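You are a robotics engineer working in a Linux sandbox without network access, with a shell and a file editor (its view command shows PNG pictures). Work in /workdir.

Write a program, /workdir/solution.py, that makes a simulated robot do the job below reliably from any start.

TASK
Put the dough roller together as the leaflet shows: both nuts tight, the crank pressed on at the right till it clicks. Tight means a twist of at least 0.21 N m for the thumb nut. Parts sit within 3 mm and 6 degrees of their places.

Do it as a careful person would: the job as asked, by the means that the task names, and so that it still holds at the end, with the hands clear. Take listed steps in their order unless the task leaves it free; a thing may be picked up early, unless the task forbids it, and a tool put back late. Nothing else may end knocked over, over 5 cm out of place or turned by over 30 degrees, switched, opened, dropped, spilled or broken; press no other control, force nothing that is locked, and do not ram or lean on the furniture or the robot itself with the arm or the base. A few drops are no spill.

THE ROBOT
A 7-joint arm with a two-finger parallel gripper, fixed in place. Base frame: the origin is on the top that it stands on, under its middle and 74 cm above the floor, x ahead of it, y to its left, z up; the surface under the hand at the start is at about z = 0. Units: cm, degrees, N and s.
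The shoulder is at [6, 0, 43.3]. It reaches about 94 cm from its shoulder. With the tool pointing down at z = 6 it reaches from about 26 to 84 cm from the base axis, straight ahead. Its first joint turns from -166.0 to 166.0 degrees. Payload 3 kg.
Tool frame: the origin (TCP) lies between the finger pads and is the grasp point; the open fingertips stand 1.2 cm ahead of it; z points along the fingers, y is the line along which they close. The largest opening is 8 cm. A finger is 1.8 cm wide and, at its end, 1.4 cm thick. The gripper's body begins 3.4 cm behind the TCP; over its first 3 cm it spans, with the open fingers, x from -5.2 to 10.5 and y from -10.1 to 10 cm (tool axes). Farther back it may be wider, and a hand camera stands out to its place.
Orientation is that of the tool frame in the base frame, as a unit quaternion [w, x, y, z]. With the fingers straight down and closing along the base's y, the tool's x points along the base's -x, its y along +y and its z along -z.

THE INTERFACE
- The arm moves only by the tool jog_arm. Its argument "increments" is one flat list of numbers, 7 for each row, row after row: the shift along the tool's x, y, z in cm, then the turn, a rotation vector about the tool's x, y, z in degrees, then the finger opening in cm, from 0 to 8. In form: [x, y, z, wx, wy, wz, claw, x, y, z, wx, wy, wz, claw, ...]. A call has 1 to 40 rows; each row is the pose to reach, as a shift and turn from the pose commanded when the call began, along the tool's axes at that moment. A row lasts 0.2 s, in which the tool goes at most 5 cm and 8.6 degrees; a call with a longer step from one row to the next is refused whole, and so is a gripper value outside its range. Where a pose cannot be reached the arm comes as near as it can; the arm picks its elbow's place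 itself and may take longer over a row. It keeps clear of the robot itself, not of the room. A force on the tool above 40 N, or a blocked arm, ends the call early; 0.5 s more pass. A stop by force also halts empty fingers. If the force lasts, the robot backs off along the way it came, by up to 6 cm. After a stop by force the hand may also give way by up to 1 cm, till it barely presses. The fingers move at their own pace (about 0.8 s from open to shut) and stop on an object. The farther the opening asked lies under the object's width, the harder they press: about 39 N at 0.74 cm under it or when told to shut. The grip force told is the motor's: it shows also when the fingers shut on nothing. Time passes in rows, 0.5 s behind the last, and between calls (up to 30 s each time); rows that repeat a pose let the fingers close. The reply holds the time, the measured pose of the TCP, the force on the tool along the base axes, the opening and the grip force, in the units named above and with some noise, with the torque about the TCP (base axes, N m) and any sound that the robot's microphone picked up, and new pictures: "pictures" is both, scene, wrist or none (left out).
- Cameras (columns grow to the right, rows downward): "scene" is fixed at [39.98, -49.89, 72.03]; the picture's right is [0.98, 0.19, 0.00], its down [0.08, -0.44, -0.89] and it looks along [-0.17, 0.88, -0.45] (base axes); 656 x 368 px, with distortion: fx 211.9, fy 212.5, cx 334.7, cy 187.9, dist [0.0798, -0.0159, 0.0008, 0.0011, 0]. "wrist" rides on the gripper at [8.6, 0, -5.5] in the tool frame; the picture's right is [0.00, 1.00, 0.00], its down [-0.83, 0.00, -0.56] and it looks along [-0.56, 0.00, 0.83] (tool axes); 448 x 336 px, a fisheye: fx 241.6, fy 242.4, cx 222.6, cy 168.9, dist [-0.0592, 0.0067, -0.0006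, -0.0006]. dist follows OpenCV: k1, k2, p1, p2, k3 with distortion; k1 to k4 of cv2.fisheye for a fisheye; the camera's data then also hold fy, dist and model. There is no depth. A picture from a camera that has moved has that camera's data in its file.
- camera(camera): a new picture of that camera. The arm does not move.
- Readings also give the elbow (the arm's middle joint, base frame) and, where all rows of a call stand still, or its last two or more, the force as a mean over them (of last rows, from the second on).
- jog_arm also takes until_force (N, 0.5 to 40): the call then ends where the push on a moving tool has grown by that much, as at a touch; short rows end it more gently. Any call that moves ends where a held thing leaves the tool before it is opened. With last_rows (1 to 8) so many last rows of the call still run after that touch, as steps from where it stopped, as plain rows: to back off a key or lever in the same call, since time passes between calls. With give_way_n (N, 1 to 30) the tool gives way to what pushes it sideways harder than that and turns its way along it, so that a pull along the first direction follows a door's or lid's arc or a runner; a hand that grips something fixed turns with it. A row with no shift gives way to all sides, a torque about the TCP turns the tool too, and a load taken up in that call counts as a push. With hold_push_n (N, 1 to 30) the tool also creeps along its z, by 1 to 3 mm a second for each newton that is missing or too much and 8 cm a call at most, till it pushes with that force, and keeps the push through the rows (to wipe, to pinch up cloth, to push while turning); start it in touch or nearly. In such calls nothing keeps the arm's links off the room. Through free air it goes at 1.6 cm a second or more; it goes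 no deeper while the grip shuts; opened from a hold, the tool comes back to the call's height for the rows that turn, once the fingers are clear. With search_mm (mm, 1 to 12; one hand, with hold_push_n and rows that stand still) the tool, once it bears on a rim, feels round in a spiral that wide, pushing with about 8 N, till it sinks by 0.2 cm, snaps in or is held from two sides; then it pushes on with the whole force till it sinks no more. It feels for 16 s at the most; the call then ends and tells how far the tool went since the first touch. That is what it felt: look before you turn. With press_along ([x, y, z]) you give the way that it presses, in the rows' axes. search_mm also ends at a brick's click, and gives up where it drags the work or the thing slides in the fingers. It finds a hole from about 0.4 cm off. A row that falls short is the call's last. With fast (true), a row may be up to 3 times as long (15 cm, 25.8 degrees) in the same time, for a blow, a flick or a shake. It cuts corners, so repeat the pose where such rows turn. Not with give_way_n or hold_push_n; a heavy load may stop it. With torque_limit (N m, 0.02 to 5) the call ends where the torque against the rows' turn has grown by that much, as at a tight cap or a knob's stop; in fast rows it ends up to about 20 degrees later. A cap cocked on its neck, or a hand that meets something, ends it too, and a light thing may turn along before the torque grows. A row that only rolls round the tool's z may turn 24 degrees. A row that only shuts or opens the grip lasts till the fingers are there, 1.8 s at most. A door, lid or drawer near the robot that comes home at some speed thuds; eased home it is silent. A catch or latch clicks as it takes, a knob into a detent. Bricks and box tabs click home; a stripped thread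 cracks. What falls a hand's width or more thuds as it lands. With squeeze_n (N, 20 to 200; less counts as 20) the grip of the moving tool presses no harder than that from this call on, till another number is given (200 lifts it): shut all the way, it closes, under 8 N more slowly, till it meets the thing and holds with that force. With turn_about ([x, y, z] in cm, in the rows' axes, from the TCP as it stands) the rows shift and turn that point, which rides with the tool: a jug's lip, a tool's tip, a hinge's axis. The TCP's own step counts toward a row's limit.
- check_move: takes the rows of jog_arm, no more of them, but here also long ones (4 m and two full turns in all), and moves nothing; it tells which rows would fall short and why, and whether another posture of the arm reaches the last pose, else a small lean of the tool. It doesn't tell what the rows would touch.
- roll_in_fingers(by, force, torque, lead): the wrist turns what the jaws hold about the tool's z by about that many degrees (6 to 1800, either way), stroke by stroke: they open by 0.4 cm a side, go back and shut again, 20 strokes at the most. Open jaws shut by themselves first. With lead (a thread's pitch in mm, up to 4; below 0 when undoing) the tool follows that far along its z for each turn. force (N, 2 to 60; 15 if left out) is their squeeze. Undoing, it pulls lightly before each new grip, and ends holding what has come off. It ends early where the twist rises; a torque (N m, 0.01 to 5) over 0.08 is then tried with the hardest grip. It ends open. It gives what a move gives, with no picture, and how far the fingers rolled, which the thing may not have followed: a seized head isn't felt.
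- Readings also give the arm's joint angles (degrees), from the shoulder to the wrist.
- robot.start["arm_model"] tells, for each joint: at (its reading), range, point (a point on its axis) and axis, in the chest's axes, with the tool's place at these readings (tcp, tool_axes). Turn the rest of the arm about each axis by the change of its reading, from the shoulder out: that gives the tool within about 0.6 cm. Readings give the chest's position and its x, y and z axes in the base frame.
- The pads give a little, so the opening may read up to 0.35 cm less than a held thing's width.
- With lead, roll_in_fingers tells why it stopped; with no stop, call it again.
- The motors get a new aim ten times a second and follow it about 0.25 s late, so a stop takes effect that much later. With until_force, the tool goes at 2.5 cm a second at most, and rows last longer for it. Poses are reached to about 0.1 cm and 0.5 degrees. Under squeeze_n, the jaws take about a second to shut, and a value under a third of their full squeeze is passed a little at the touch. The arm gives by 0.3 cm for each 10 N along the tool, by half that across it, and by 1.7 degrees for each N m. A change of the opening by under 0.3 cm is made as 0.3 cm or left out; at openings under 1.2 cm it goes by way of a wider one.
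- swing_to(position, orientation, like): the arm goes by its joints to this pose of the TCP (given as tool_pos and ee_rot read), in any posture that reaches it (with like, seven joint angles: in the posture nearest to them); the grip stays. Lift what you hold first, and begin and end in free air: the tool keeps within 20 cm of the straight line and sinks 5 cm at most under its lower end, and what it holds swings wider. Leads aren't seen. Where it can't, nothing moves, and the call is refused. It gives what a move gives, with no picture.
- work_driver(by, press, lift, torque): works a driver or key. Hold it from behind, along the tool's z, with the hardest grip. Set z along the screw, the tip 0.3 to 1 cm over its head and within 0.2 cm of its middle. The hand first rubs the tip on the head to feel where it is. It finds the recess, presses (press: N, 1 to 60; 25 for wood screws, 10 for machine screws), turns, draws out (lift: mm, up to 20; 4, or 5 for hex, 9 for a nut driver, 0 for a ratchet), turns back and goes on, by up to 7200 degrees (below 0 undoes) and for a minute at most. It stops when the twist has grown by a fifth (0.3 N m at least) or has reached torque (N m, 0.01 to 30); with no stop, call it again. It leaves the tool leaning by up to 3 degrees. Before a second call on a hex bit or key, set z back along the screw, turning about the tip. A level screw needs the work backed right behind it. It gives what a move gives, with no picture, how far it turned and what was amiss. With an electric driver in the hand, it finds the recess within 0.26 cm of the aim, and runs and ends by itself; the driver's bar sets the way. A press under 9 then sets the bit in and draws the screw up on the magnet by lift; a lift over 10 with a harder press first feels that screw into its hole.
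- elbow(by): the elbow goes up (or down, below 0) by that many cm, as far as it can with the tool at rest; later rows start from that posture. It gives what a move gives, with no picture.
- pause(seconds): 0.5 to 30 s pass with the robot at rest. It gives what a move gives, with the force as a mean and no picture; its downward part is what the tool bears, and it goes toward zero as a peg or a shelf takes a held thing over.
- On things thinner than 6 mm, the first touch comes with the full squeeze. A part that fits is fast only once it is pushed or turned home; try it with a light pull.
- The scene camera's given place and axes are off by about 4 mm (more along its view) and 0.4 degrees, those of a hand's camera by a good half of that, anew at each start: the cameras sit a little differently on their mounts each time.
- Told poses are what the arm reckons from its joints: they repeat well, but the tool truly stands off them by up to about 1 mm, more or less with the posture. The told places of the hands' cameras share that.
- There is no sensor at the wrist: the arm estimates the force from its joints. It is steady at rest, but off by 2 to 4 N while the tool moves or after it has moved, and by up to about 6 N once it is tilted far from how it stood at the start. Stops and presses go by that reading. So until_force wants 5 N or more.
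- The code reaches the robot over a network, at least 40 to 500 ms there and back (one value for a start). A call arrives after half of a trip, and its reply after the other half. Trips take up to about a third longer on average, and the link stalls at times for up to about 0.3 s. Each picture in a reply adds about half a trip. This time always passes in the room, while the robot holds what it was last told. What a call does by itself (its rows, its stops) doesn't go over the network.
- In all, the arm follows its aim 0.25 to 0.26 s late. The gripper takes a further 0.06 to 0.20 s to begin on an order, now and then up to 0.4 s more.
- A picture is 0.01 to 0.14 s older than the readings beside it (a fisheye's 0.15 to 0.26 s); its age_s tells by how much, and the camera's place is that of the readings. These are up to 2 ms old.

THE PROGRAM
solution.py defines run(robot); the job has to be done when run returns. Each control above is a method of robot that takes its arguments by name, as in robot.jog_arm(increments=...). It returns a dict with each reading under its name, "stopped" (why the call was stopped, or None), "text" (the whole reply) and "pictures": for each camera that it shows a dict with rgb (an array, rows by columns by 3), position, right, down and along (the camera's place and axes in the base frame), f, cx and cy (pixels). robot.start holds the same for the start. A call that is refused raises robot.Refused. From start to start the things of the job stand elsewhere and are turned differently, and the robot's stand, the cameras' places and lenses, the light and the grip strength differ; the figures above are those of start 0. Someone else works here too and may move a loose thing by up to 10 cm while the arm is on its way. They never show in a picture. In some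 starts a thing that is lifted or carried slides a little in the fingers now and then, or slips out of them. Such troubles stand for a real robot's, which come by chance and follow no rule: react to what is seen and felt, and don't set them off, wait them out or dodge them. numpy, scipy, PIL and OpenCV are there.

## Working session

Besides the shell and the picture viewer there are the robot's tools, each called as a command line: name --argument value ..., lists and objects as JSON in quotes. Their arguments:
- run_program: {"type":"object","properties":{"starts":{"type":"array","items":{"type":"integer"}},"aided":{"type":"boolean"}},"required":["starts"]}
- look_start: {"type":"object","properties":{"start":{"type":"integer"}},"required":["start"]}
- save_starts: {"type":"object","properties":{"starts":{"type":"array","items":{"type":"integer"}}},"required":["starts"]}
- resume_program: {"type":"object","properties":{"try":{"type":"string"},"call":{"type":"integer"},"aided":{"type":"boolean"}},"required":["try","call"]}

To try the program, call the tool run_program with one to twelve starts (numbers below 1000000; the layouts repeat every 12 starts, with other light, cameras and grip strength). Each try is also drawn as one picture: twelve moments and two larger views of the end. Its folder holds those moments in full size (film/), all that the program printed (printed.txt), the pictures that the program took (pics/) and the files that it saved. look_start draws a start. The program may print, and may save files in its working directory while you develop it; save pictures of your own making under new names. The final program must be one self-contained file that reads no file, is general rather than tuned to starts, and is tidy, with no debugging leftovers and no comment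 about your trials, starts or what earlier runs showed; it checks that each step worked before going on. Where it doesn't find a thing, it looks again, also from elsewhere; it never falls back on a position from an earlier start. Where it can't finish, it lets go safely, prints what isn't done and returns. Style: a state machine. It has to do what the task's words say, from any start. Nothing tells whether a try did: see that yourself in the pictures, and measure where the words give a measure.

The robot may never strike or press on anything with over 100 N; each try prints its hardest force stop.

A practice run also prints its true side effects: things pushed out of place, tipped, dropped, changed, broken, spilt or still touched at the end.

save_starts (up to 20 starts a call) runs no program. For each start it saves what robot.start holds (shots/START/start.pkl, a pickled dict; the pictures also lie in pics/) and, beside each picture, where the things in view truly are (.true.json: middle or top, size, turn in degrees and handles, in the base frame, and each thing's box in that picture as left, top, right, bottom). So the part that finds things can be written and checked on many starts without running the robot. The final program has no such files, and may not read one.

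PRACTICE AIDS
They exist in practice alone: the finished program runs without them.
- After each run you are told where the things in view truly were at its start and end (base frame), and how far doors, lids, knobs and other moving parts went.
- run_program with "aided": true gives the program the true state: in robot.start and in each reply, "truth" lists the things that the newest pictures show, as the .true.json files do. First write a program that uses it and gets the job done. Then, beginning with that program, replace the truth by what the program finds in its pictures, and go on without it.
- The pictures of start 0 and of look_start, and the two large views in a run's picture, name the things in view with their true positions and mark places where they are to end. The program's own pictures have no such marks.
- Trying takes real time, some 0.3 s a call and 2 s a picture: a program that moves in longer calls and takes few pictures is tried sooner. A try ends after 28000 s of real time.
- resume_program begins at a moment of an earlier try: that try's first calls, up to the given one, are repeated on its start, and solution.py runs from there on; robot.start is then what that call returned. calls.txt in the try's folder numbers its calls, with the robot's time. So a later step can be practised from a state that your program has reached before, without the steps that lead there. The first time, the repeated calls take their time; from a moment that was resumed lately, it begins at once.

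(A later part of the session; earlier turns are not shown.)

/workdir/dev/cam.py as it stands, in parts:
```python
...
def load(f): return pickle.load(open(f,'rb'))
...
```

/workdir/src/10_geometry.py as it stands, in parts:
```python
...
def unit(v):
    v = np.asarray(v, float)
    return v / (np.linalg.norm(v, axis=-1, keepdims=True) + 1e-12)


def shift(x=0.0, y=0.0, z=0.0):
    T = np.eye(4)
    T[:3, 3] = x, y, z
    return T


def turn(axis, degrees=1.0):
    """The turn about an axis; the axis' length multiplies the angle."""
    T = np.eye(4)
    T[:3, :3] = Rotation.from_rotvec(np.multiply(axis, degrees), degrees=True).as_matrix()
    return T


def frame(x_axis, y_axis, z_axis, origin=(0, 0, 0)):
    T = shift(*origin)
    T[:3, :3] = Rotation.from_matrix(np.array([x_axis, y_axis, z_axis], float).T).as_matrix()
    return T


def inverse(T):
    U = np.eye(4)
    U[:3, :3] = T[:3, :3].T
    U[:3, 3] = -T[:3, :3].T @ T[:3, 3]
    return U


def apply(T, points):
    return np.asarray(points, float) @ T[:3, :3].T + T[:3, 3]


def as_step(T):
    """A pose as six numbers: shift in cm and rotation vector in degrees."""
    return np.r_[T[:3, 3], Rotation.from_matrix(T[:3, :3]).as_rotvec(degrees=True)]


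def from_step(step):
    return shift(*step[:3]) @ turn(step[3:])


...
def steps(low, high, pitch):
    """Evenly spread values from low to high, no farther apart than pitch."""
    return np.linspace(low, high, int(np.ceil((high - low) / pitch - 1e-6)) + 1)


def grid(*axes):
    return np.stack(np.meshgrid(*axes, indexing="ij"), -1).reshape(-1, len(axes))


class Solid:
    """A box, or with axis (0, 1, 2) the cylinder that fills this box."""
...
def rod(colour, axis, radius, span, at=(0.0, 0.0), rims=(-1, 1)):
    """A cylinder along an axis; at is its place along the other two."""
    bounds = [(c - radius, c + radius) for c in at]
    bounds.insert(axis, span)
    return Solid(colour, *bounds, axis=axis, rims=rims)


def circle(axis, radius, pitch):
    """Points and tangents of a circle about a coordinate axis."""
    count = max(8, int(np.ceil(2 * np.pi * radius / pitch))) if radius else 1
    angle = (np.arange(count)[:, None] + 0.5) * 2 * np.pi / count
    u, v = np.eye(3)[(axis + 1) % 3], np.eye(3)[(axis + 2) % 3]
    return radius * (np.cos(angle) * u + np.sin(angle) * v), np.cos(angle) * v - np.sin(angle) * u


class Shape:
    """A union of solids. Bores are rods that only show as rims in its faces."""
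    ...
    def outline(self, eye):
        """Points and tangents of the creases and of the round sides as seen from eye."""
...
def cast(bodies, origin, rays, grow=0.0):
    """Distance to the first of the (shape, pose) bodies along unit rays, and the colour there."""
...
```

```bash
cd /workdir; cat > src/30_fit.py <<'E'


# ---------------------------------------------------------------- fitting shapes to pictures

def fisheye_or_radial(lens, local):
    """Pixel places of points given in a camera's axes."""
    k = lens["dist"]
    x, y, z = local[..., 0], local[..., 1], local[..., 2]
    if lens.get("model") == "fisheye":
        r = np.hypot(x, y) + 1e-9
        angle = np.minimum(np.arctan2(r, z), 1.5)
        a2 = angle * angle
        scale = angle * (1 + a2 * (k[0] + a2 * (k[1] + a2 * (k[2] + a2 * k[3])))) / r
        u, v = x * scale, y * scale
    else:
        depth = np.maximum(z, 0.45 * np.hypot(x, y) + 1e-6)
        a, b = x / depth, y / depth
        r2 = a * a + b * b
        scale = 1 + r2 * (k[0] + r2 * (k[1] + r2 * k[4]))
        u = a * scale + 2 * k[2] * a * b + k[3] * (r2 + 2 * a * a)
        v = b * scale + k[2] * (r2 + 2 * b * b) + 2 * k[3] * a * b
    return np.stack([lens["cx"] + lens["f"] * u, lens["cy"] + lens["fy"] * v], -1)


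def sample(image, pixels):
    """Bilinear samples of an image at an array of pixel places."""
    flat = np.clip(pixels.reshape(-1, 2), -1e4, 1e4).astype(np.float32)
    padded = np.zeros((-(-max(len(flat), 1) // 512) * 512, 2), np.float32)
    padded[:len(flat)] = flat
    values = cv2.remap(image, padded.reshape(-1, 512, 2), None, cv2.INTER_LINEAR,
                       borderMode=cv2.BORDER_REPLICATE)
    return values.reshape(len(padded), -1)[:len(flat)].reshape(pixels.shape[:-1] + image.shape[2:])


class View:
    """One picture with its camera. A wrist picture also knows the hand that is in it."""

    def __init__(self, picture, tool=None, opening=8.0, mount=None):
        self.lens = {k: v for k, v in picture.items() if k != "rgb"}
        self.rgb = np.ascontiguousarray(picture["rgb"])
        self.smooth = cv2.GaussianBlur(self.rgb.astype(np.float32), (0, 0), 0.6)
        self.told = frame(picture["right"], picture["down"], picture["along"], picture["position"])
        self.tool, self.opening = tool, opening
        self.hand = [] if tool is None else [(hand_shape(opening), tool)]
        self.remount(np.eye(4) if mount is None else mount)

    def remount(self, mount):
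        """Corrects the told place of the camera by the error of its mount."""
        self.pose = self.told @ mount
        self.eye = self.pose[:3, 3]

    def project(self, points):
        return fisheye_or_radial(self.lens, (points - self.eye) @ self.pose[:3, :3])

    def shows(self, pixels, border=3):
        height, width = self.rgb.shape[:2]
        u, v = pixels[..., 0], pixels[..., 1]
        inside = (u > border) & (u < width - 1 - border) & (v > border) & (v < height - 1 - border)
        if self.tool is not None:
            inside &= np.hypot(u - self.lens["cx"], v - self.lens["cy"]) < 0.9 * self.lens["f"]
        return inside

    def sees(self, points, bodies=()):
        """Which points lie in the picture, hidden neither by the hand nor by the bodies."""
        seen = self.shows(self.project(points))
        index = np.flatnonzero(seen)
        rays = points[index] - self.eye
        depth, rays = np.linalg.norm(rays, axis=1), unit(rays)
        first = np.minimum(cast(bodies, self.eye, rays, -0.02)[0], cast(self.hand, self.eye, rays, 0.25)[0])
        seen[index] = first > depth - 0.05
        return seen


class Edges:
    """The edges of a posed shape that a view shows, and the contrast found across each."""

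    PITCH = 0.5

    def __init__(self, view, shape, T, others, reach):
        bodies = [(shape, T)] + list(others)
        points, tangents = shape.outline(apply(inverse(T), view.eye))
        points, tangents = apply(T, points), tangents @ T[:3, :3].T
        slant = np.linalg.norm(np.cross(tangents, unit(points - view.eye)), axis=1)
        keep = view.sees(points, bodies) & (slant > 0.25)
        self.view, self.points, tangents = view, points[keep], tangents[keep]
        self.pixels = view.project(self.points)
        slopes = np.stack([view.project(self.points + 0.01 * a) - self.pixels for a in (X, Y, Z)], -1) / 0.01
        along = np.einsum("nij,nj->ni", slopes, tangents)
        self.length = np.minimum(np.linalg.norm(along, axis=1) * shape.pitch / 3, 1.5)
        along = unit(along)
        self.normals = np.stack([-along[:, 1], along[:, 0]], 1)
        self.slopes = np.einsum("ni,nij->nj", self.normals, slopes)
        aside = self.slopes / (self.slopes ** 2).sum(1, keepdims=True)
        before, after = (cast(bodies, view.eye, unit(self.points + s * aside - view.eye))[1] for s in (-1, 1))
        self.contrast = before != after
        self.weight = self.length * np.where(self.contrast, 1.0, 0.4)
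        self.offsets = np.arange(-reach, reach + 1e-6, self.PITCH)
        self.strength = self._profiles(along, before, after)

    def _profiles(self, along, before, after):
        across = np.r_[self.offsets[0] - self.PITCH, self.offsets, self.offsets[-1] + self.PITCH]
        places = self.pixels[:, None] + across[:, None] * self.normals[:, None]
        colours = sum(sample(self.view.smooth, places + s * along[:, None]) for s in (-1.3, 0, 1.3)) / 3
        level = colours.mean(1, keepdims=True) + 30
        change = ((colours[:, 2:] - colours[:, :-2]) / level) @ OPPONENT.T
        expected = TONE[after] - TONE[before]
        expected[SHINY[before] | SHINY[after], 0] *= 0.0
        expected[(before == DARK) != (after == DARK), 0] = np.where(after == DARK, -1, 1)[
            (before == DARK) != (after == DARK)]
        sure = np.linalg.norm(expected, axis=1, keepdims=True) > 0.15
        agreement = np.einsum("nmc,nc->nm", unit(change), unit(expected))
        gate = np.where(sure, np.clip(0.6 + 1.5 * agreement, 0.1, 1.0), 1.0)
        return np.linalg.norm(change, axis=2) * gate * self.view.shows(places[:, 1:-1], 1)

    def peaks(self, count=3):
        """Offsets in pixels and firmness (0 to 1) of the strongest edges across each point."""
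        a, b, c = self.strength[:, :-2], self.strength[:, 1:-1], self.strength[:, 2:]
        height = np.where((b > a) & (b >= c), b, 0)
        offset = self.offsets[1:-1] + self.PITCH * np.clip(0.5 * (a - c) / (a - 2 * b + c - 1e-9), -1, 1)
        best = np.argsort(-height, 1)[:, :count]
        height = np.take_along_axis(height, best, 1)
        return np.take_along_axis(offset, best, 1), firmness(height)

    def motion(self, T):
        """Pixels that each point moves across its edge for a small step of the frame T."""
        slopes = self.slopes @ T[:3, :3]
        return np.c_[slopes, np.radians(np.cross(apply(inverse(T), self.points), slopes))]


def firmness(strength):
    return strength ** 2 / (strength ** 2 + 0.06 ** 2)


def pull(offsets, firm, moved, width):
    """For each edge point: the offset that its nearby peaks agree on, and their weight."""
    share = firm * np.exp(-0.5 * ((offsets - moved[:, None]) / width) ** 2)
    total = share.sum(1) + 1e-9
    return (share * offsets).sum(1) / total, total / (total + 0.3) * firm.max(1, initial=0)


def search(shape, T, views, others, spans, pivot=np.eye(4)):
    """The best pose on a grid of steps of T @ pivot. spans maps a step's index to (range, pitch)."""
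    index = list(spans)
    trials = grid(*[steps(-span, span, pitch) for span, pitch in spans.values()])
    score = np.zeros(len(trials))
    for view in views:
        distance = np.linalg.norm(apply(T, shape.centre) - view.eye)
        travel = np.linalg.norm([s if i < 3 else np.radians(s) * shape.radius for i, (s, _) in spans.items()])
        edges = Edges(view, shape, T, others, min(np.ceil(travel * view.lens["f"] / distance) + 3, 45))
        if not len(edges.points):
            continue
        firm = cv2.GaussianBlur(np.sqrt(edges.strength * firmness(edges.strength)), (9, 1), 1.6)
        firm = np.minimum(firm, 0.5) * edges.weight[:, None]
        moved = edges.motion(T @ pivot)[:, index] @ trials.T
        column = np.clip(np.rint((moved - edges.offsets[0]) / Edges.PITCH), 0, firm.shape[1] - 1)
        score += np.take_along_axis(firm, column.astype(int), 1).sum(0)
    step = np.zeros(6)
    step[index] = trials[score.argmax()]
    return T @ pivot @ from_step(step) @ inverse(pivot)


class Fit:
    """A refined pose, the share of its outline that was found, and the spread of its six numbers."""

    def __init__(self, pose, support, seen, spread):
        self.pose, self.support, self.seen, self.spread = pose, support, seen, spread


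def refine(shape, T, views, others, freedom, pivot=np.eye(4), widths=(2.0, 1.2, 0.8)):
    """Draws a pose onto the edges in the views; freedom is the prior spread of the steps of T @ pivot."""
    stiffness = np.diag(1 / np.maximum(freedom, 1e-4) ** 2)
    start, total = T @ pivot, np.zeros(6)
    for width in widths:
        here = start @ from_step(total)
        edges = [Edges(v, shape, here @ inverse(pivot), others, 2 * width + 2) for v in views]
        motion = np.vstack([e.motion(here) for e in edges])
        weight = np.concatenate([e.weight for e in edges])
        offsets, firm = (np.vstack(a) for a in zip(*[e.peaks() for e in edges]))
        step = np.zeros(6)
        for _ in range(8):
            target, trust = pull(offsets, firm, motion @ step, width)
            weighted = motion.T * (weight * trust)
            normal = weighted @ motion + stiffness
            step = np.linalg.solve(normal, weighted @ target - stiffness @ total)
        total += step
    counted = np.concatenate([e.length * e.contrast for e in edges])
    found = (firm * (np.abs(offsets - (motion @ step)[:, None]) < 1.0)).max(1, initial=0)
    return Fit(start @ from_step(total) @ inverse(pivot), counted @ found / (counted.sum() + 1e-6),
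               counted.sum(), np.sqrt(np.diag(np.linalg.inv(normal))))


def calibrate(views, bodies, mount):
    """Finds the error of the wrist camera's mount from views of resting bodies.

    Returns it with the bodies' poses. The arm's own error is allowed for in each view."""
    spreads = [[0.25] * 3 + [0.3] * 3] + [[1, 1, 0.05, 0.03, 0.03, 3]] * len(bodies)
    spreads += [[0.02] * 3 + [0.02] * 3] * len(views)
    stiffness = np.diag(1 / np.concatenate(spreads) ** 2)
    total = np.zeros((len(spreads), 6))
    total[0] = as_step(mount)
    for width in (3.0, 2.0, 1.2, 0.8, 0.8):
        posed = [(shape, T @ from_step(step)) for (shape, T), step in zip(bodies, total[1:])]
        rows = []
        for k, view in enumerate(views, 1 + len(bodies)):
            view.remount(from_step(total[0] + total[k]))
            for i, (shape, T) in enumerate(posed):
                edges = Edges(view, shape, T, posed[:i] + posed[i + 1:], 2 * width + 2)
                motion = np.zeros((len(edges.points),) + total.shape)
                motion[:, 0] = motion[:, k] = -edges.motion(view.pose)
                motion[:, 1 + i] = edges.motion(T)
                rows.append((motion.reshape(len(motion), total.size), edges.weight, *edges.peaks()))
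        motion, weight, offsets, firm = (np.concatenate(a) for a in zip(*rows))
        step = np.zeros(total.size)
        for _ in range(8):
            target, trust = pull(offsets, firm, motion @ step, width)
            weighted = motion.T * (weight * trust)
            step = np.linalg.solve(weighted @ motion + stiffness, weighted @ target - stiffness @ total.ravel())
        total += step.reshape(total.shape)
    mount = from_step(total[0])
    for view in views:
        view.remount(mount)
    return mount, [T @ from_step(step) for (_, T), step in zip(bodies, total[1:])]
E
cat > dev/shapes0.py <<'E'
WOOD, BLUE, RED, DARK, WHITE, STEEL, BROWN = range(7)
PALETTE = np.array([(190, 170, 122), (55, 85, 150), (200, 65, 60), (55, 55, 55), (225, 225, 220),
                    (170, 170, 170), (135, 85, 58)], float)
SHINY = np.isin(np.arange(7), (WHITE, STEEL))
OPPONENT = np.array([(1 / 3, 1 / 3, 1 / 3), (-0.6, -0.6, 1.2), (1.0, -1.0, 0.0)], np.float32)
TONE = np.log(PALETTE + 30) @ OPPONENT.T
_H={}
def hand_shape(opening):
    o=round(opening,1)
    if o not in _H:
        h=o/2
        s=[Solid(WHITE,2.1,10.3,(-5.0,-3.7)),Solid(WHITE,2.7,10.4,(-11.3,-5.0)),Solid(DARK,(-5.2,-2.4),1.7,(-8.4,-4.7))]
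        for d in (-1,1):
            s+=[Solid(DARK,0.9,(d*h,d*(h+1.5)),(-1.0,1.0)),Solid(WHITE,1.0,(d*(h+.8),d*(h+2.1)),(-2.0,-0.8)),Solid(WHITE,1.05,(d*(h+1.2),d*(h+2.7)),(-3.7,-1.8))]
        _H[o]=Shape(s,pitch=5)
    return _H[o]
DIM=dict(
 base=dict(L=9.5,W=7.5,t=1.2,px=8.25,py=1.9,pr=.4,hs=10.2,hl=13.0,sx=3.5,sy=2.0,sc=4.85,sw=.4,sh=.8),
 block=dict(t=.9,L=2.9,h=3.7,n=.62,nz=2.5,py=1.9,r=.47),
 top=dict(t=.9,L=2.9,h=1.6,py=1.9,r=.47),
 nut=dict(R=1.48,h=1.6,r=.4),
 bar=dict(L=9.5,W=1.1,h=.8,px=8.25,r=.5),
 shelf=dict(L=6.4,W=2.5,z0=4.1,z1=4.6,h=6.1,lip=.45,fx=3.0,fy=1.5),
 plain=dict(R=1.75,b=6.8,r=.55,L=9.2,z=2.3),
 drive=dict(R=1.75,b=6.8,r=.55,L=9.2,E=11.3,z=2.3,cr=1.0,cl=7.1),
 crank=dict(hr=1.1,hl=2.0,arm=5.6,aw=.75,at=.6,kr=1.0,gr=.95,gl=5.0,br=.65,z=1.1,kz=1.0),
)
def build(kind,**over):
    class d: pass
    d.__dict__  
    D=dict(DIM[kind]); D.update(over)
    for k,v in D.items(): setattr(d,k,v)
    if kind=='base':
        s=[Solid(STEEL,d.L,d.W,(0,d.t))]
        for a in (-1,1):
            s+=[rod(STEEL,2,d.pr,(d.t,d.hs),(a*d.px,-d.py),rims=(1,)),rod(STEEL,2,d.pr,(d.t,d.hl),(a*d.px,d.py),rims=(1,))]
            for b in (-1,1):
                z=(d.t,d.t+d.sh)
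                s+=[Solid(DARK,d.sx,(a*d.sc+b*d.sy,a*d.sc+b*(d.sy-d.sw)),z),Solid(DARK,(b*d.sx,b*(d.sx-d.sw)),(a*d.sc-d.sy,a*d.sc+d.sy),z)]
        return Shape(s,pitch=.4)
    if kind=='block':
        return Shape([Solid(BLUE,d.t,d.L,(0,d.nz))]+[Solid(BLUE,d.t,(a*d.n,a*d.L),(0,d.h)) for a in (-1,1)],[rod(DARK,2,d.r,(0,d.h),(0,a*d.py)) for a in (-1,1)],.2)
    if kind=='top':
        return Shape([Solid(DARK,d.t,d.L,(0,d.h))],[rod(DARK,2,d.r,(0,d.h),(0,a*d.py)) for a in (-1,1)],.2)
    if kind=='nut':
        return Shape([rod(RED,2,d.R,(0,d.h))],[rod(DARK,2,d.r,(0,d.h))],.2)
    if kind=='bar':
        return Shape([Solid(STEEL,d.L,d.W,(0,d.h))],[rod(DARK,2,d.r,(0,d.h),(a*d.px,0)) for a in (-1,1)],.25)
    if kind=='shelf':
        return Shape([Solid(WHITE,d.fx,d.fy,(0,d.z0)),Solid(WHITE,d.L,d.W,(d.z0,d.z1))]+[Solid(WHITE,(a*d.L,a*(d.L-d.lip)),d.W,(d.z0,d.h)) for a in (-1,1)],pitch=.3)
    if kind=='plain':
        return Shape([rod(WHITE,0,d.R,d.b,(0,d.z)),rod(STEEL,0,d.r,d.L,(0,d.z))],pitch=.25)
    if kind=='drive':
        return Shape([rod(STEEL,0,d.R,d.b,(0,d.z)),rod(STEEL,0,d.r,(-d.L,d.E),(0,d.z)),rod(STEEL,0,d.cr,d.cl,(0,d.z))],pitch=.25)
    if kind=='crank':
        return Shape([rod(STEEL,0,d.hr,(0,d.hl),(0,d.z)),Solid(STEEL,(0,d.at),(-d.arm,-.8),(d.z-d.aw,d.z+d.aw)),rod(STEEL,0,d.kr,(0,d.at),(-d.arm,d.kz)),rod(BROWN,0,d.gr,(d.at,d.gl),(-d.arm,d.kz))],[rod(DARK,0,d.br,(0,1),(0,d.z),rims=(-1,))],.2)
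E
cat > dev/draw.py <<'E'
import pickle
def q2T(p,q):
    T=shift(*p); T[:3,:3]=Rotation.from_quat([q[1],q[2],q[3],q[0]]).as_matrix(); return T
def loadview(f,mount=None,opening=8.):
    p=pickle.load(open(f,'rb')); return View(p,q2T(p['tool_pos'],p['ee_rot']),opening,mount)
def planar(x,y,yaw,z=0): return shift(x,y,z)@turn(Z,yaw)
def draw(view,bodies,sc=3,focus=None,pad=12,size=None):
    im=view.rgb[...,::-1]
    im=(255*np.clip(im/np.percentile(im,99),0,1)**.75).astype(np.uint8)
    es=[Edges(view,s,T,bodies[:i]+bodies[i+1:],2) for i,(s,T) in enumerate(bodies)]
    x0=y0=0
    if focus is not None and len(es[focus].pixels):
        px=es[focus].pixels; x0,y0=np.maximum(px.min(0)-pad,0).astype(int); x1,y1=(px.max(0)+pad).astype(int); im=im[y0:y1,x0:x1]
    if size: sc=min(size[0]/im.shape[1],size[1]/im.shape[0])
    im=cv2.resize(im,None,fx=sc,fy=sc,interpolation=cv2.INTER_CUBIC)
    for e in es:
        for p,c in zip(e.pixels,e.contrast):
            cv2.circle(im,(int(((p[0]-x0+.5)*sc-.5)*16),int(((p[1]-y0+.5)*sc-.5)*16)),14,(0,255,0) if c else (255,0,255),-1,cv2.LINE_AA,4)
    return im
def tile(ims,n):
    h=max(i.shape[0] for i in ims); w=max(i.shape[1] for i in ims)
    ims=[cv2.copyMakeBorder(i,0,h-i.shape[0],0,w-i.shape[1],0) for i in ims]
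    while len(ims)%n: ims.append(np.zeros_like(ims[0]))
    return np.vstack([np.hstack(ims[i:i+n]) for i in range(0,len(ims),n)])
E
cat > tmp/cal.py <<'E'
import time
for f in ('src/10_geometry.py','dev/shapes0.py','src/30_fit.py','dev/draw.py'): exec(open(f).read())
np.set_printoptions(precision=3,suppress=True,linewidth=170)
V={n:loadview(f'runs/006_start0/{n}.pkl') for n in 'base0 base1 base2 base3 base4 base5 base6 blk0 blk1 blk2 blk3 blk4'.split()}
bodies=[(build('base'),planar(47.9,14.9,-3)),(build('block'),planar(27.1,5.9,10)),(build('block'),planar(60.8,7.8,12)),(build('block'),planar(67.8,9.7,-18)),(build('top'),planar(62.3,16.7,-10)),(build('top'),planar(69,17.3,-22))]
t=time.time()
m,ps=calibrate(list(V.values()),bodies,np.eye(4))
print(time.time()-t,as_step(m))
for p in ps: print(as_step(p))
bodies=[(s,p) for (s,_),p in zip(bodies,ps)]
cv2.imwrite('tmp/a.png',tile([draw(V[n],bodies,focus=0 if 'base' in n else 1,size=(620,520)) for n in 'base1 base2 base3 base4 base6 blk0 blk1 blk2 blk4'.split()],3))
E
python3 tmp/cal.py
```

```text
1.6546118259429932 [ 0.021 -0.072  0.036 -0.118  0.33  -0.148]
[47.971 14.883  0.149 -0.057 -0.017 -2.705]
[26.968  5.76  -0.067 -0.     0.001 10.012]
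[61.004  7.631 -0.077  0.002 -0.004 11.516]
[ 68.1     9.561  -0.068   0.     -0.003 -17.904]
[ 62.513  16.677  -0.111   0.     -0.001 -10.456]
[ 69.324  17.249  -0.082  -0.     -0.    -22.101]
```

View /workdir/tmp/a.png

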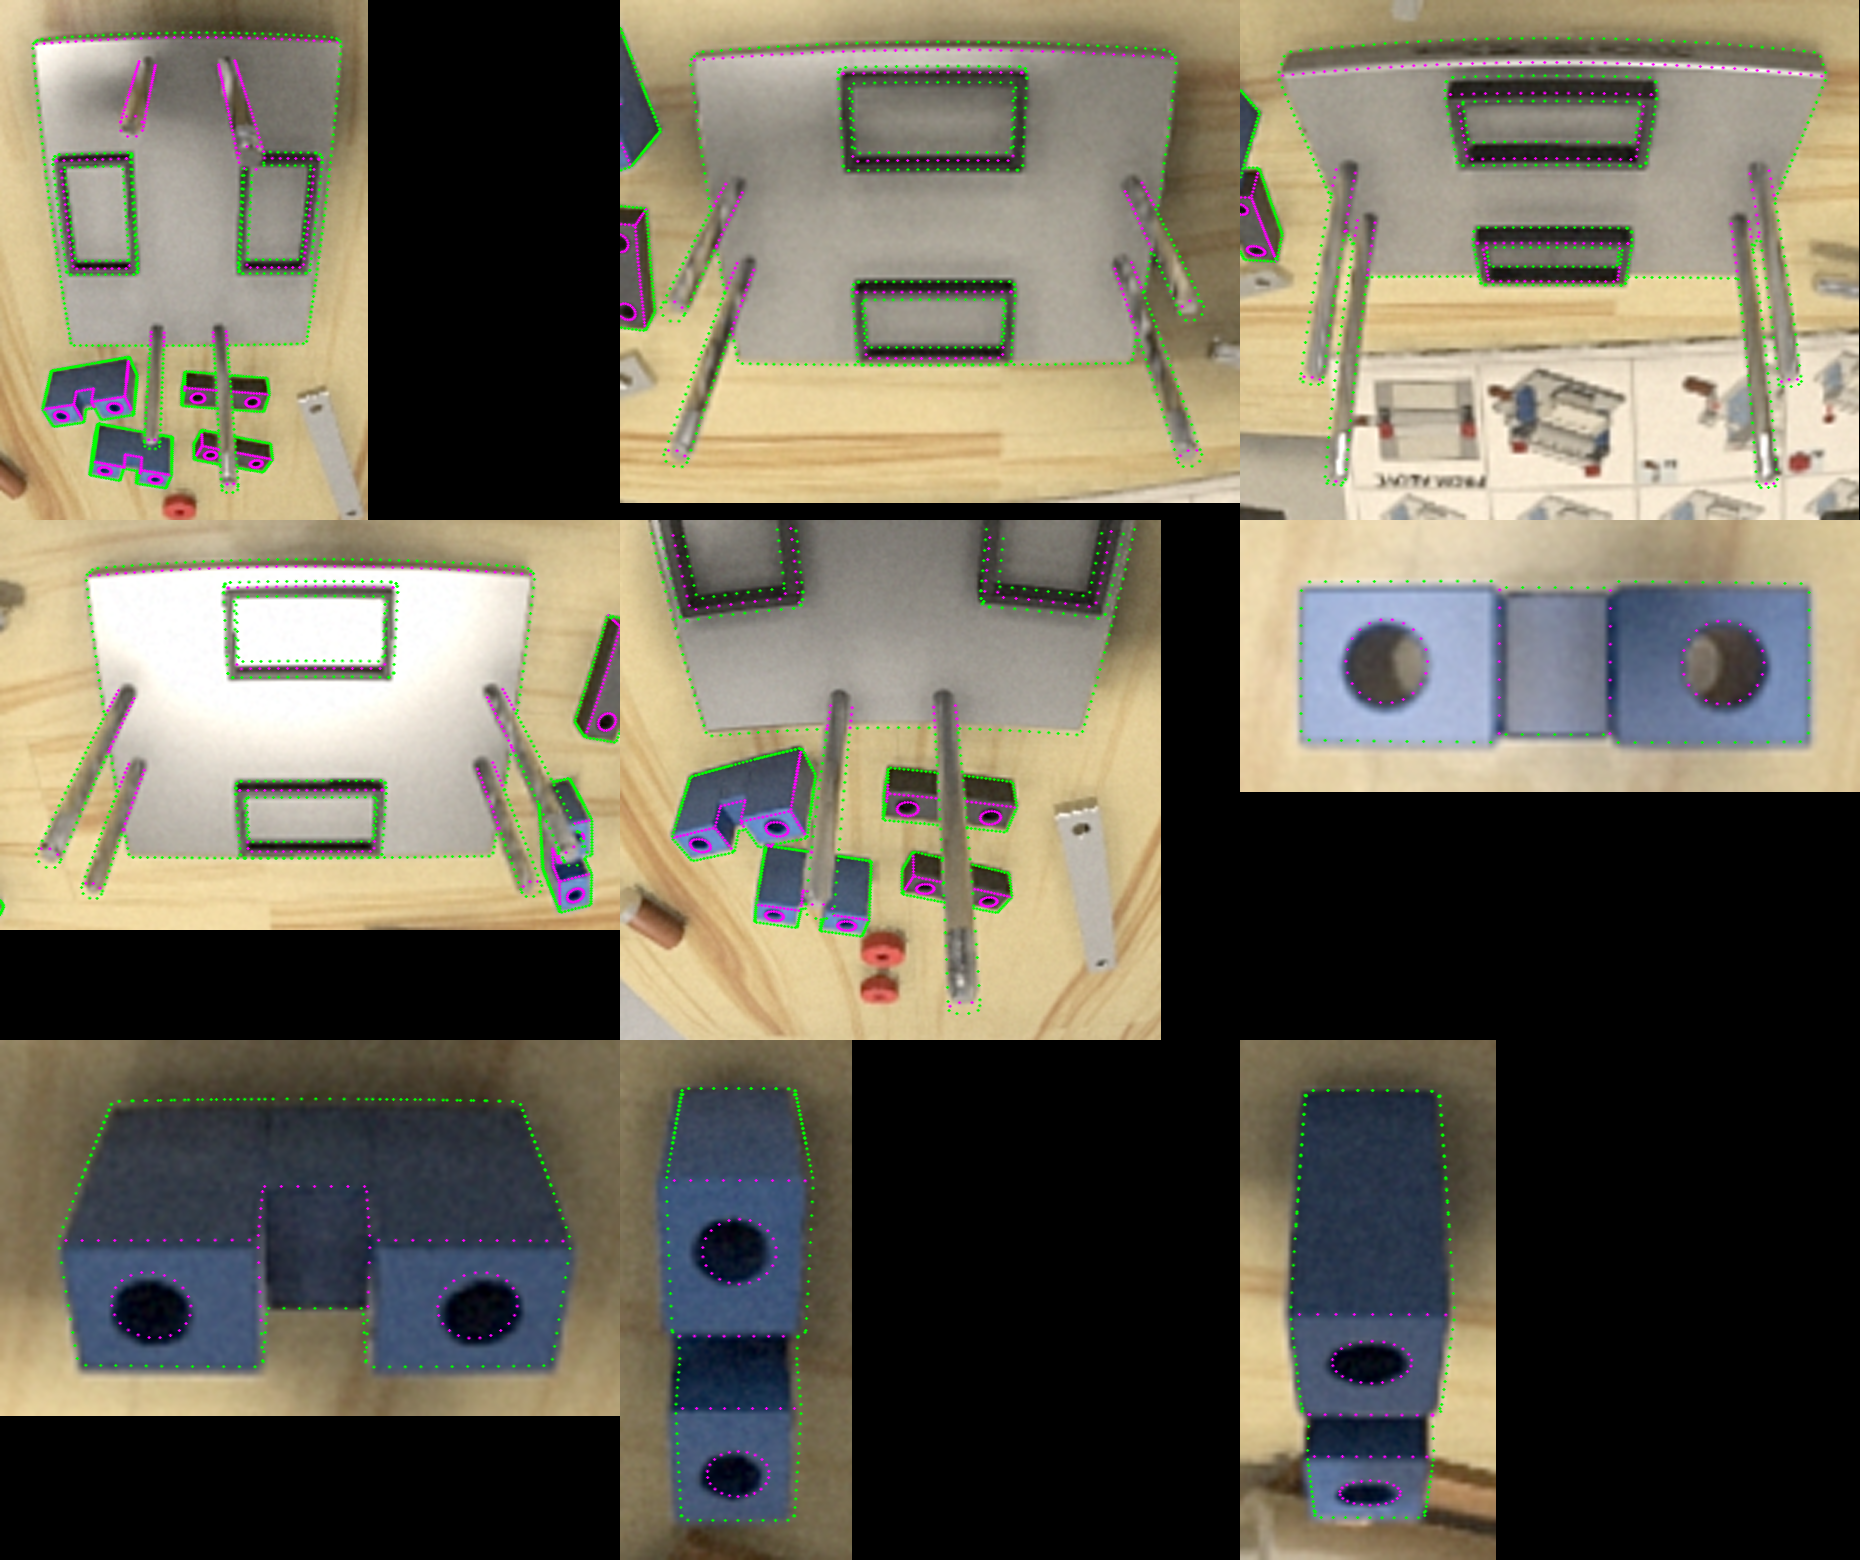

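```bash
cd /workdir; cat > dev/ba.py <<'E'
def bundle(views,items,free,widths=(3,2,1.5,1.2,1,.8,.8,.8),lens=False,viewsd=.03,zsd=.03,mount=None,verbose=True):
    """items: [(kind,T)], free: [(kind,param)]"""
    for k,p in free: DIM[k][p]+=0.00137
    nb=len(items); nv=len(views)
    sp=[[.25]*3+[.3]*3]+[[1,1,zsd,.03,.03,3]]*nb+[[viewsd]*3+[.03]*3]*nv
    sd=np.r_[np.concatenate(sp),[.3]*len(free),[.02 if lens else 1e-6,2 if lens else 1e-6,2 if lens else 1e-6],.5]
    K=np.diag(1/sd**2); tot=np.zeros(len(sd)); n6=6*(1+nb+nv); D0={k:DIM[k[0]][k[1]] for k in free}
    if mount is not None: tot[:6]=as_step(mount)
    L0=dict(views[0].lens)
    for w in widths:
        t6=tot[:n6].reshape(-1,6)
        for j,k in enumerate(free): DIM[k[0]][k[1]]=D0[k]+tot[n6+j]
        S={k:build(k) for k,_ in items}
        dS={k:build(k[0],**{k[1]:DIM[k[0]][k[1]]+1e-5}) for k in free}
        posed=[(S[k],T@from_step(s)) for (k,T),s in zip(items,t6[1:])]
        rows=[]
        for vi,v in enumerate(views):
            v.lens.update(f=L0['f']*(1+tot[-4]),fy=L0['fy']*(1+tot[-4]),cx=L0['cx']+tot[-3],cy=L0['cy']+tot[-2])
            v.remount(from_step(t6[0]+t6[1+nb+vi]))
            for i,(s,T) in enumerate(posed):
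                if np.linalg.norm(T[:3,3]-v.eye)>40: continue
                e=Edges(v,s,T,posed[:i]+posed[i+1:],2*w+2)
                if len(e.points)<5: continue
                M=np.zeros((len(e.points),len(sd)))
                M[:,:6]=M[:,6*(1+nb+vi):6*(2+nb+vi)]=-e.motion(v.pose); M[:,6*(1+i):6*(2+i)]=e.motion(T)
                eye=apply(inverse(T),v.eye); P0=s.outline(eye)[0]
                from scipy.spatial import cKDTree
                idx=cKDTree(apply(T,P0)).query(e.points)[1]
                for j,k in enumerate(free):
                    if k[0]!=items[i][0]: continue
                    P1=dS[k].outline(eye)[0]
                    if len(P1)!=len(P0): print('count',k); continue
                    M[:,n6+j]=(((P1-P0)[idx]@T[:3,:3].T)*e.slopes).sum(1)/1e-5
                M[:,-4]=((e.pixels-[L0['cx'],L0['cy']])*e.normals).sum(1); M[:,-3:-1]=e.normals
                a=sample(v.smooth,e.pixels+1.5*e.normals).sum(1); b=sample(v.smooth,e.pixels-1.5*e.normals).sum(1)
                M[:,-1]=(b-a)/(a+b+1)
                o,f=e.peaks(); o=o-M[:,-1:]*tot[-1]
                rows.append((M,e.weight,o,f))
        M,W,O,F=(np.concatenate(a) for a in zip(*rows))
        st=np.zeros(len(sd))
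        for _ in range(8):
            tg,tr=pull(O,F,M@st,w); A=M.T*(W*tr); N=A@M+K
            st=np.linalg.solve(N,A@tg-K@tot)
        tot+=st
    res=tg-M@st; sg=np.sqrt(np.diag(np.linalg.inv(N)))
    t6=tot[:n6].reshape(-1,6)
    if verbose:
        print('rms',np.sqrt((W*tr*res**2).sum()/(W*tr).sum()),'mount',t6[0],'lens,bias',tot[-4:])
        for (k,T),s in zip(items,t6[1:]): print(k,as_step(T@from_step(s)))
        print(' '.join('%s.%s=%.3f(%.3f)'%(k[0],k[1],D0[k]+tot[n6+j],sg[n6+j]) for j,k in enumerate(free)))
        print('views rms',t6[1+nb:].std(0))
    return from_step(t6[0]),[(build(k),T@from_step(s)) for (k,T),s in zip(items,t6[1:])],t6[1+nb:]
E
cat > tmp/cal.py <<'E'
import time,glob,os
for f in ('src/10_geometry.py','dev/shapes0.py','src/30_fit.py','dev/draw.py','dev/ba.py'): exec(open(f).read())
np.set_printoptions(precision=3,suppress=True,linewidth=170)
V={os.path.basename(f)[:-4]:loadview(f) for f in sorted(glob.glob('runs/006_start0/*.pkl'))}
for k in ('rend0','rend2'): V.pop(k)
DIM['base'].update(px=8.15,hs=10.0,t=1.2)
items=[('base',planar(47.9,14.9,-3)),('block',planar(27.1,5.9,10)),('block',planar(60.8,7.8,12)),('block',planar(67.8,9.7,-18)),('top',planar(62.3,16.7,-10)),('top',planar(69,17.3,-22)),
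('nut',planar(76.5,12.7,0)),('bar',planar(72.3,25.9,18)),('shelf',planar(40,-6.1,0)),('plain',planar(22,17.3,-18)),('drive',planar(25.5,24.8,-18)@shift(-1.05)),('crank',planar(73,-4.5,25)@shift(-2.5,2.75))]
free=[(k,p) for k in DIM for p in DIM[k] if (k,p) not in (('base','L'),('base','W'),('block','L'),('top','L'),('bar','L'),('base','hl'))]
m,bodies,vs=bundle(list(V.values()),items,free,lens=True,widths=(4,3,2,2,1.5,1.2,1,.8,.8,.8))
for n,v in zip(V,vs): print(n,v[:3],end=' ')
pickle.dump(DIM,open('tmp/dim.pkl','wb'))
F=dict(base=0,blk=1,top=5,nut=6,bar=7,shelf=8,roll=9,rend=10,crank=11)
cv2.imwrite('tmp/a.png',tile([draw(V[n],bodies,focus=F[n[:-1]],size=(470,380)) for n in 'base3 base6 blk1 nut1 bar1 bar2 shelf2 shelf4 roll1 rend1 crank1 crank2 crank3 crank5 top3 roll0'.split()],4))
E
python3 tmp/cal.py
```

```text
count ('base', 'hs')
count ('base', 'hs')
count ('base', 'hs')
count ('base', 'hs')
count ('crank', 'gl')
count ('base', 'hs')
count ('base', 'hs')
count ('base', 'hs')
count ('base', 'hs')
count ('crank', 'gl')
count ('base', 'hs')
count ('base', 'hs')
count ('base', 'hs')
count ('base', 'hs')
count ('base', 'hs')
count ('crank', 'gl')
count ('base', 'hs')
count ('crank', 'gl')
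count ('crank', 'gl')
count ('crank', 'gl')
count ('crank', 'gl')
count ('base', 'hs')
count ('base', 'hs')
count ('base', 'hs')
count ('base', 'hs')
count ('base', 'hs')
count ('base', 'hs')
count ('base', 'hs')
count ('base', 'hs')
count ('base', 'hs')
count ('base', 'hs')
count ('crank', 'gl')
count ('crank', 'gl')
count ('base', 'hs')
count ('crank', 'gl')
rms 0.3657859088576327 mount [ 0.058 -0.124  0.259 -0.081  0.35  -0.142] lens,bias [0.001 0.538 0.119 0.294]
base [47.891 14.848  0.124 -0.031 -0.024 -2.848]
block [26.993  5.796 -0.13  -0.004 -0.001 10.017]
block [60.815  7.667 -0.116 -0.     0.001 11.461]
block [ 67.822   9.575  -0.123  -0.001  -0.011 -17.902]
top [ 62.295  16.621  -0.122  -0.003   0.    -10.511]
top [ 69.033  17.183  -0.113  -0.007   0.003 -22.027]
nut [76.534 12.599  0.262  0.001  0.001  0.003]
bar [72.384 25.838  0.541  0.005  0.01  18.246]
shelf [39.88  -6.198 -0.04   0.011 -0.047  0.457]
plain [ 21.935  17.258  -0.002  -0.004  -0.023 -18.43 ]
drive [ 24.454  25.084  -0.001  -0.003  -0.018 -18.349]
crank [69.512 -3.234 -0.003  0.002 -0.003 25.038]
base.t=1.062(0.010) base.px=8.111(0.005) base.py=1.907(0.004) base.pr=0.384(0.003) base.hs=9.728(0.027) base.sx=3.459(0.005) base.sy=1.972(0.004) base.sc=4.705(0.004) base.sw=0.350(0.007) base.sh=1.005(0.008) block.t=0.892(0.002) block.h=3.650(0.007) block.n=0.673(0.005) block.nz=2.350(0.019) block.py=1.904(0.006) block.r=0.473(0.004) top.t=0.897(0.003) top.h=1.532(0.010) top.py=1.901(0.006) top.r=0.477(0.004) nut.R=1.447(0.006) nut.h=1.128(0.015) nut.r=0.424(0.013) bar.W=1.095(0.002) bar.h=0.022(0.007) bar.px=8.125(0.010) bar.r=0.491(0.006) shelf.L=6.395(0.008) shelf.W=2.487(0.004) shelf.z0=4.480(0.020) shelf.z1=4.504(0.020) shelf.h=5.935(0.021) shelf.lip=0.567(0.010) shelf.fx=2.960(0.011) shelf.fy=1.505(0.017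) plain.R=1.751(0.004) plain.b=6.659(0.010) plain.r=0.576(0.007) plain.L=9.026(0.017) plain.z=2.152(0.033) drive.R=1.736(0.004) drive.b=6.645(0.013) drive.r=0.577(0.006) drive.L=9.128(0.038) drive.E=11.104(0.022) drive.z=2.160(0.033) drive.cr=0.753(0.024) drive.cl=7.069(0.022) crank.hr=1.091(0.007) crank.hl=2.348(0.048) crank.arm=5.583(0.020) crank.aw=0.677(0.007) crank.at=0.673(0.010) crank.kr=0.631(0.016) crank.gr=0.438(0.020) crank.gl=5.015(0.114) crank.br=1.094(0.008) crank.z=0.988(0.033) crank.kz=0.797(0.037)
views rms [0.033 0.034 0.032 0.012 0.018 0.02 ]
bar1 [0.01  0.069 0.02 ] bar2 [-0.065  0.012 -0.002] base0 [ 0.038  0.044 -0.049] base1 [ 0.006 -0.038 -0.069] base2 [ 0.052  0.004 -0.026] base3 [ 0.042 -0.035 -0.076] base4 [-0.003  0.019 -0.04 ] base5 [-0.    -0.03  -0.013] base6 [-0.003 -0.019 -0.041] blk0 [0.011 0.041 0.008] blk1 [-0.012 -0.056 -0.003] blk2 [0.06  0.014 0.029] blk3 [-0.046 -0.014  0.032] blk4 [ 0.003 -0.035 -0.004] crank1 [-0.026  0.011  0.03 ] crank2 [-0.02   0.03  -0.007] crank3 [ 0.016  0.026 -0.   ] crank4 [-0.002 -0.023  0.013] crank5 [-0.015 -0.02   0.006] nut1 [-0.028  0.051  0.042] nut2 [-0.025 -0.023  0.06 ] rend1 [ 0.043 -0.063  0.022] rend3 [-0.033 -0.026 -0.041] roll0 [0.011 0.022 0.042] roll1 [ 0.049 -0.037  0.01 ] roll2 [-0.045 -0.007  0.029] shelf0 [0.003 0.021 0.036] shelf1 [ 0.016 -0.029  0.022] shelf2 [ 0.021  0.027 -0.004] shelf3 [-0.042  0.004 -0.02 ] shelf4 [ 0.014 -0.027 -0.045] shelf5 [-0.055 -0.036 -0.012] top0 [ 0.043  0.09  -0.002] top1 [0.036 0.021 0.039] top2 [-0.059  0.009  0.023] top3 [ 0.006 -0.001 -0.005] 
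```

View /workdir/tmp/a.png

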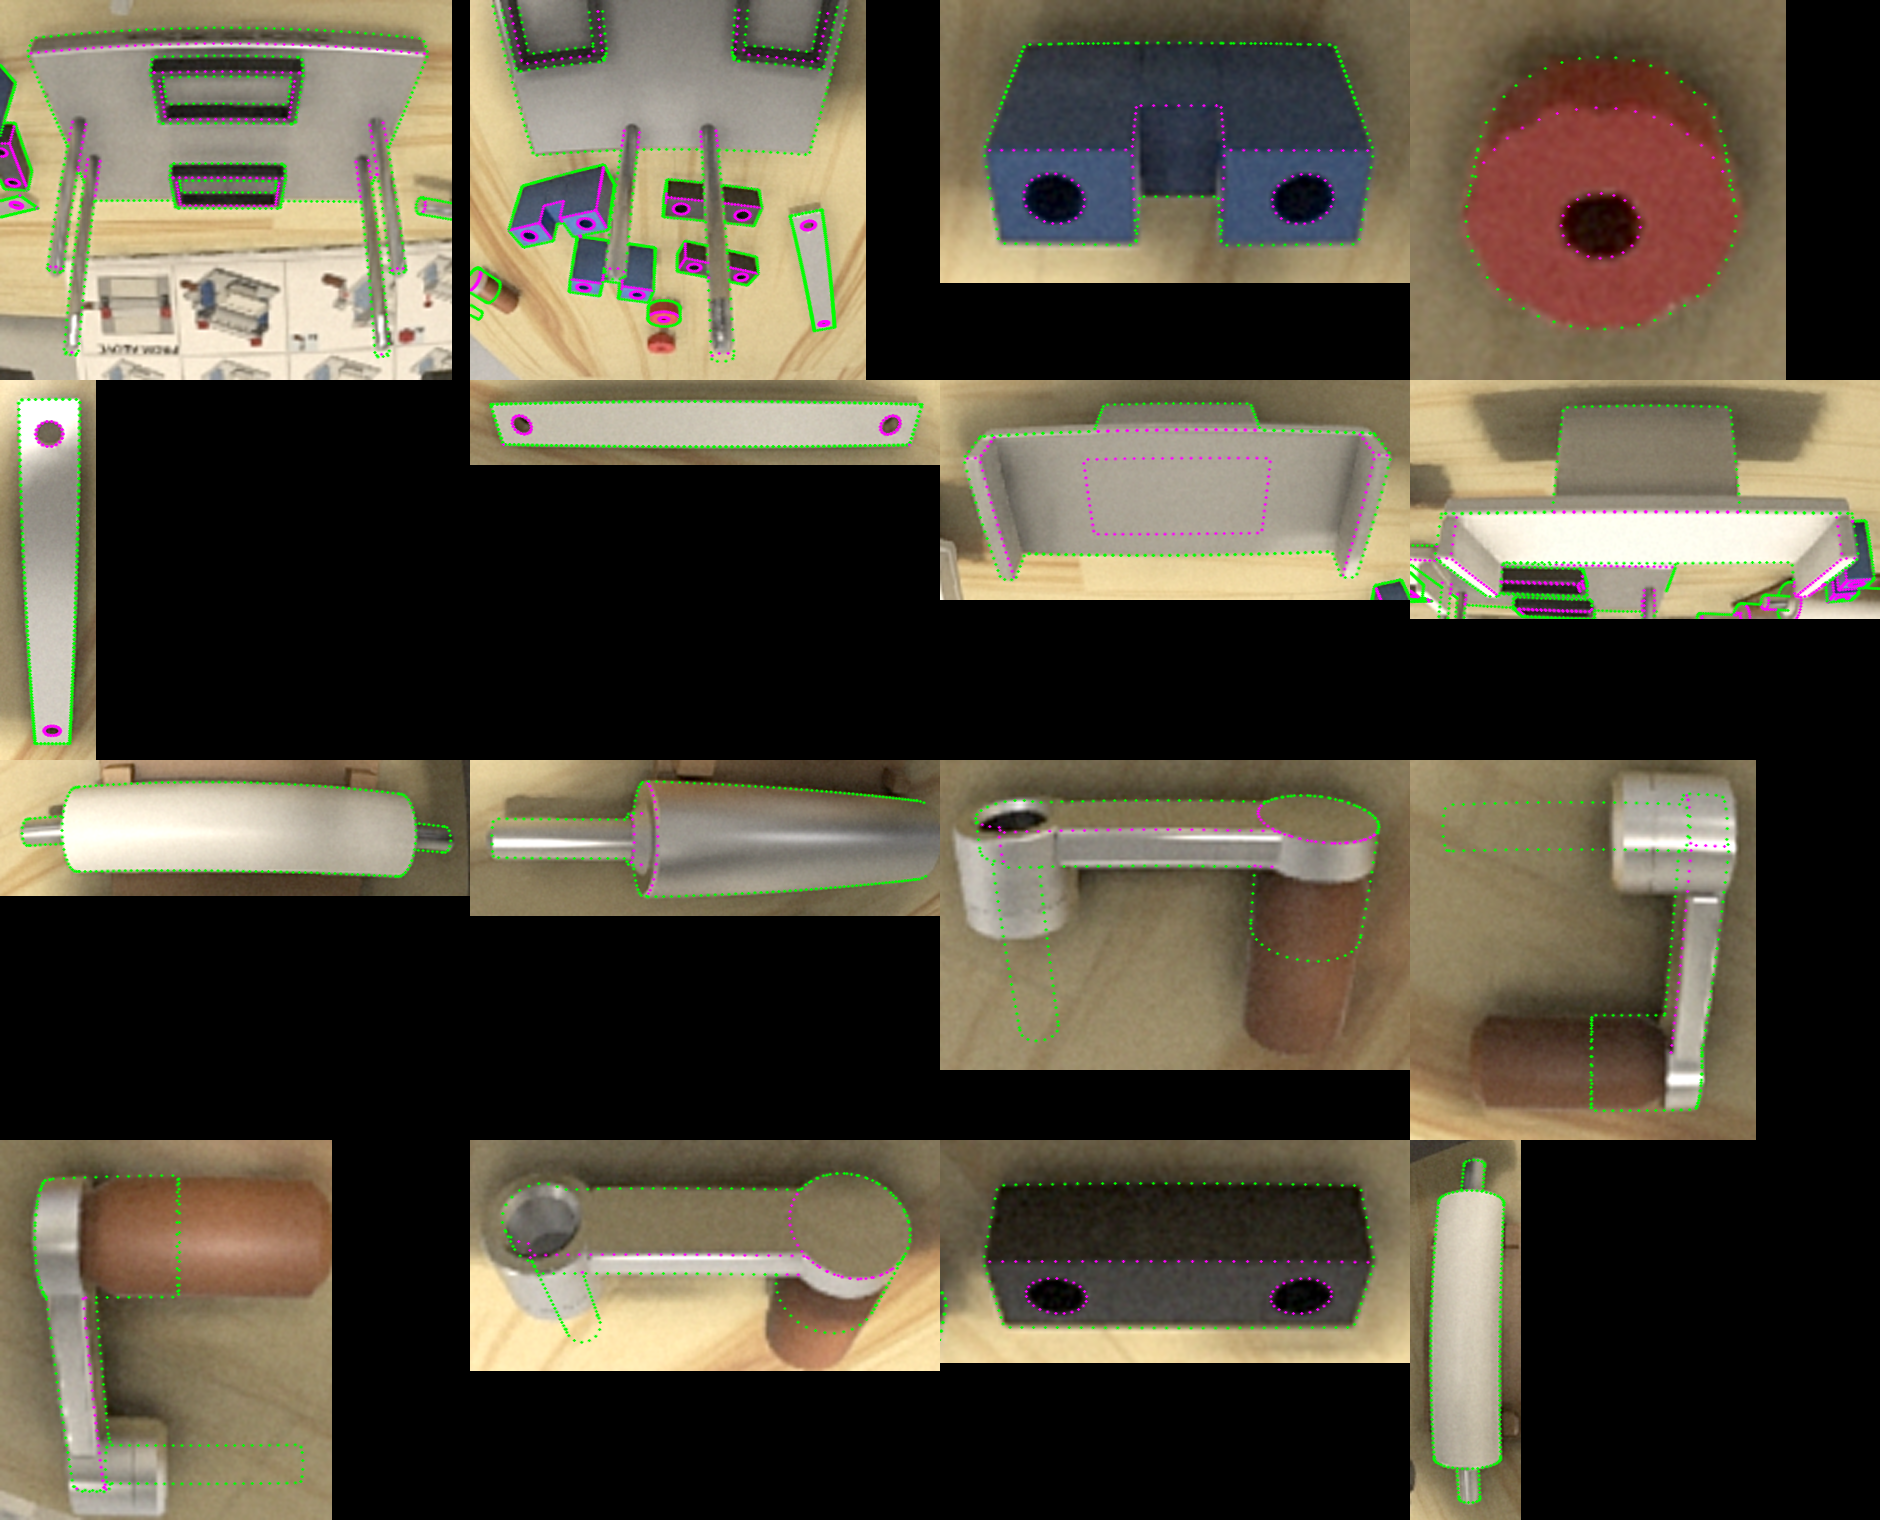

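```bash
cd /workdir; python3 - <<'E'
s=open('dev/shapes0.py').read()
s=s.replace("(-d.arm,-.8)","(d.arm,.8)").replace("(-d.arm,d.kz)","(d.arm,d.kz)").replace("Solid(STEEL,d.L,d.W,(0,d.t))","Solid(STEEL,d.L,d.W,(d.t0,d.t))").replace("L=9.5,W=7.5,t=1.2","L=9.5,W=7.5,t0=0.,t=1.2")
open('dev/shapes0.py','w').write(s)
s=open('tmp/cal.py').read()
s=s.replace("DIM['base'].update(px=8.15,hs=10.0,t=1.2)","DIM['base'].update(px=8.1,hs=9.83,t=1.21,t0=.1,sc=4.7,sh=1.);DIM['block'].update(n=.66,nz=2.4);DIM['bar'].update(px=8.1);DIM['shelf'].update(lip=.6);DIM['crank'].update(kr=1.1,kz=1.1,gr=1.,hl=2.2,at=.65,aw=.7,gl=4.93)")
s=s.replace("shift(-2.5,2.75)","shift(-2.5,-2.75)").replace("('base','hl')","('bar','h'),('nut','h'),('block','h'),('top','h'),('shelf','z0'),('crank','z'),('crank','kz')").replace("lens=True,widths=(4,3,2,2,1.5,1.2,1,.8,.8,.8)","lens=False,zsd=.001,viewsd=.04,widths=(3,2,1.5,1.2,1,.8,.6,.6)")
s=s.replace("for n,v in zip(V,vs): print(n,v[:3],end=' ')","print(np.mean([V[n].told[:3,:3]@v[:3] for n,v in zip(V,vs)],0))")
open('tmp/cal.py','w').write(s)
E
python3 tmp/cal.py | grep -v count
```

```text
rms 0.3342982724233476 mount [ 0.045 -0.037  0.148 -0.092  0.237 -0.116] lens,bias [0.    0.    0.    0.448]
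base [47.892 14.84   0.    -0.01  -0.03  -2.849]
block [26.996  5.797 -0.    -0.002 -0.004  9.988]
block [60.82   7.652  0.     0.     0.001 11.445]
block [ 67.837   9.567   0.     -0.001  -0.011 -17.983]
top [ 62.302  16.63   -0.      0.001   0.001 -10.567]
top [ 69.053  17.185   0.     -0.003  -0.002 -22.021]
nut [76.524 12.595 -0.     0.001  0.     0.002]
bar [72.393 25.82  -0.     0.006 -0.009 18.235]
shelf [39.891 -6.204 -0.     0.002 -0.025  0.4  ]
plain [ 21.952  17.258   0.     -0.003  -0.019 -18.466]
drive [ 24.456  25.083   0.     -0.002  -0.015 -18.365]
crank [71.85  -8.246  0.     0.014  0.003 24.727]
base.t0=0.331(0.010) base.t=1.362(0.007) base.px=8.115(0.005) base.py=1.906(0.005) base.pr=0.390(0.003) base.hs=9.986(0.029) base.hl=12.832(0.023) base.sx=3.462(0.005) base.sy=1.974(0.005) base.sc=4.704(0.004) base.sw=0.362(0.007) base.sh=1.023(0.009) block.t=0.892(0.002) block.n=0.675(0.005) block.nz=2.396(0.018) block.py=1.905(0.006) block.r=0.479(0.004) top.t=0.894(0.002) top.py=1.901(0.006) top.r=0.483(0.004) nut.R=1.456(0.005) nut.r=0.430(0.013) bar.W=1.086(0.003) bar.px=8.128(0.014) bar.r=0.495(0.009) shelf.L=6.371(0.008) shelf.W=2.475(0.005) shelf.z1=4.631(0.009) shelf.h=6.070(0.011) shelf.lip=0.538(0.010) shelf.fx=2.987(0.011) shelf.fy=1.429(0.013) plain.R=1.747(0.004) plain.b=6.652(0.011) plain.r=0.584(0.008) plain.L=9.009(0.018) plain.z=2.323(0.010) drive.R=1.733(0.004) drive.b=6.621(0.013) drive.r=0.579(0.006) drive.L=9.105(0.038) drive.E=11.122(0.024) drive.z=2.342(0.011) drive.cr=0.730(0.051) drive.cl=7.101(0.300) crank.hr=1.073(0.007) crank.hl=1.941(0.013) crank.arm=5.508(0.012) crank.aw=0.662(0.007) crank.at=0.703(0.008) crank.kr=1.096(0.007) crank.gr=1.068(0.005) crank.gl=4.915(0.019) crank.br=0.784(0.011)
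views rms [0.037 0.037 0.033 0.013 0.012 0.015]
[-0.     0.     0.006]
```

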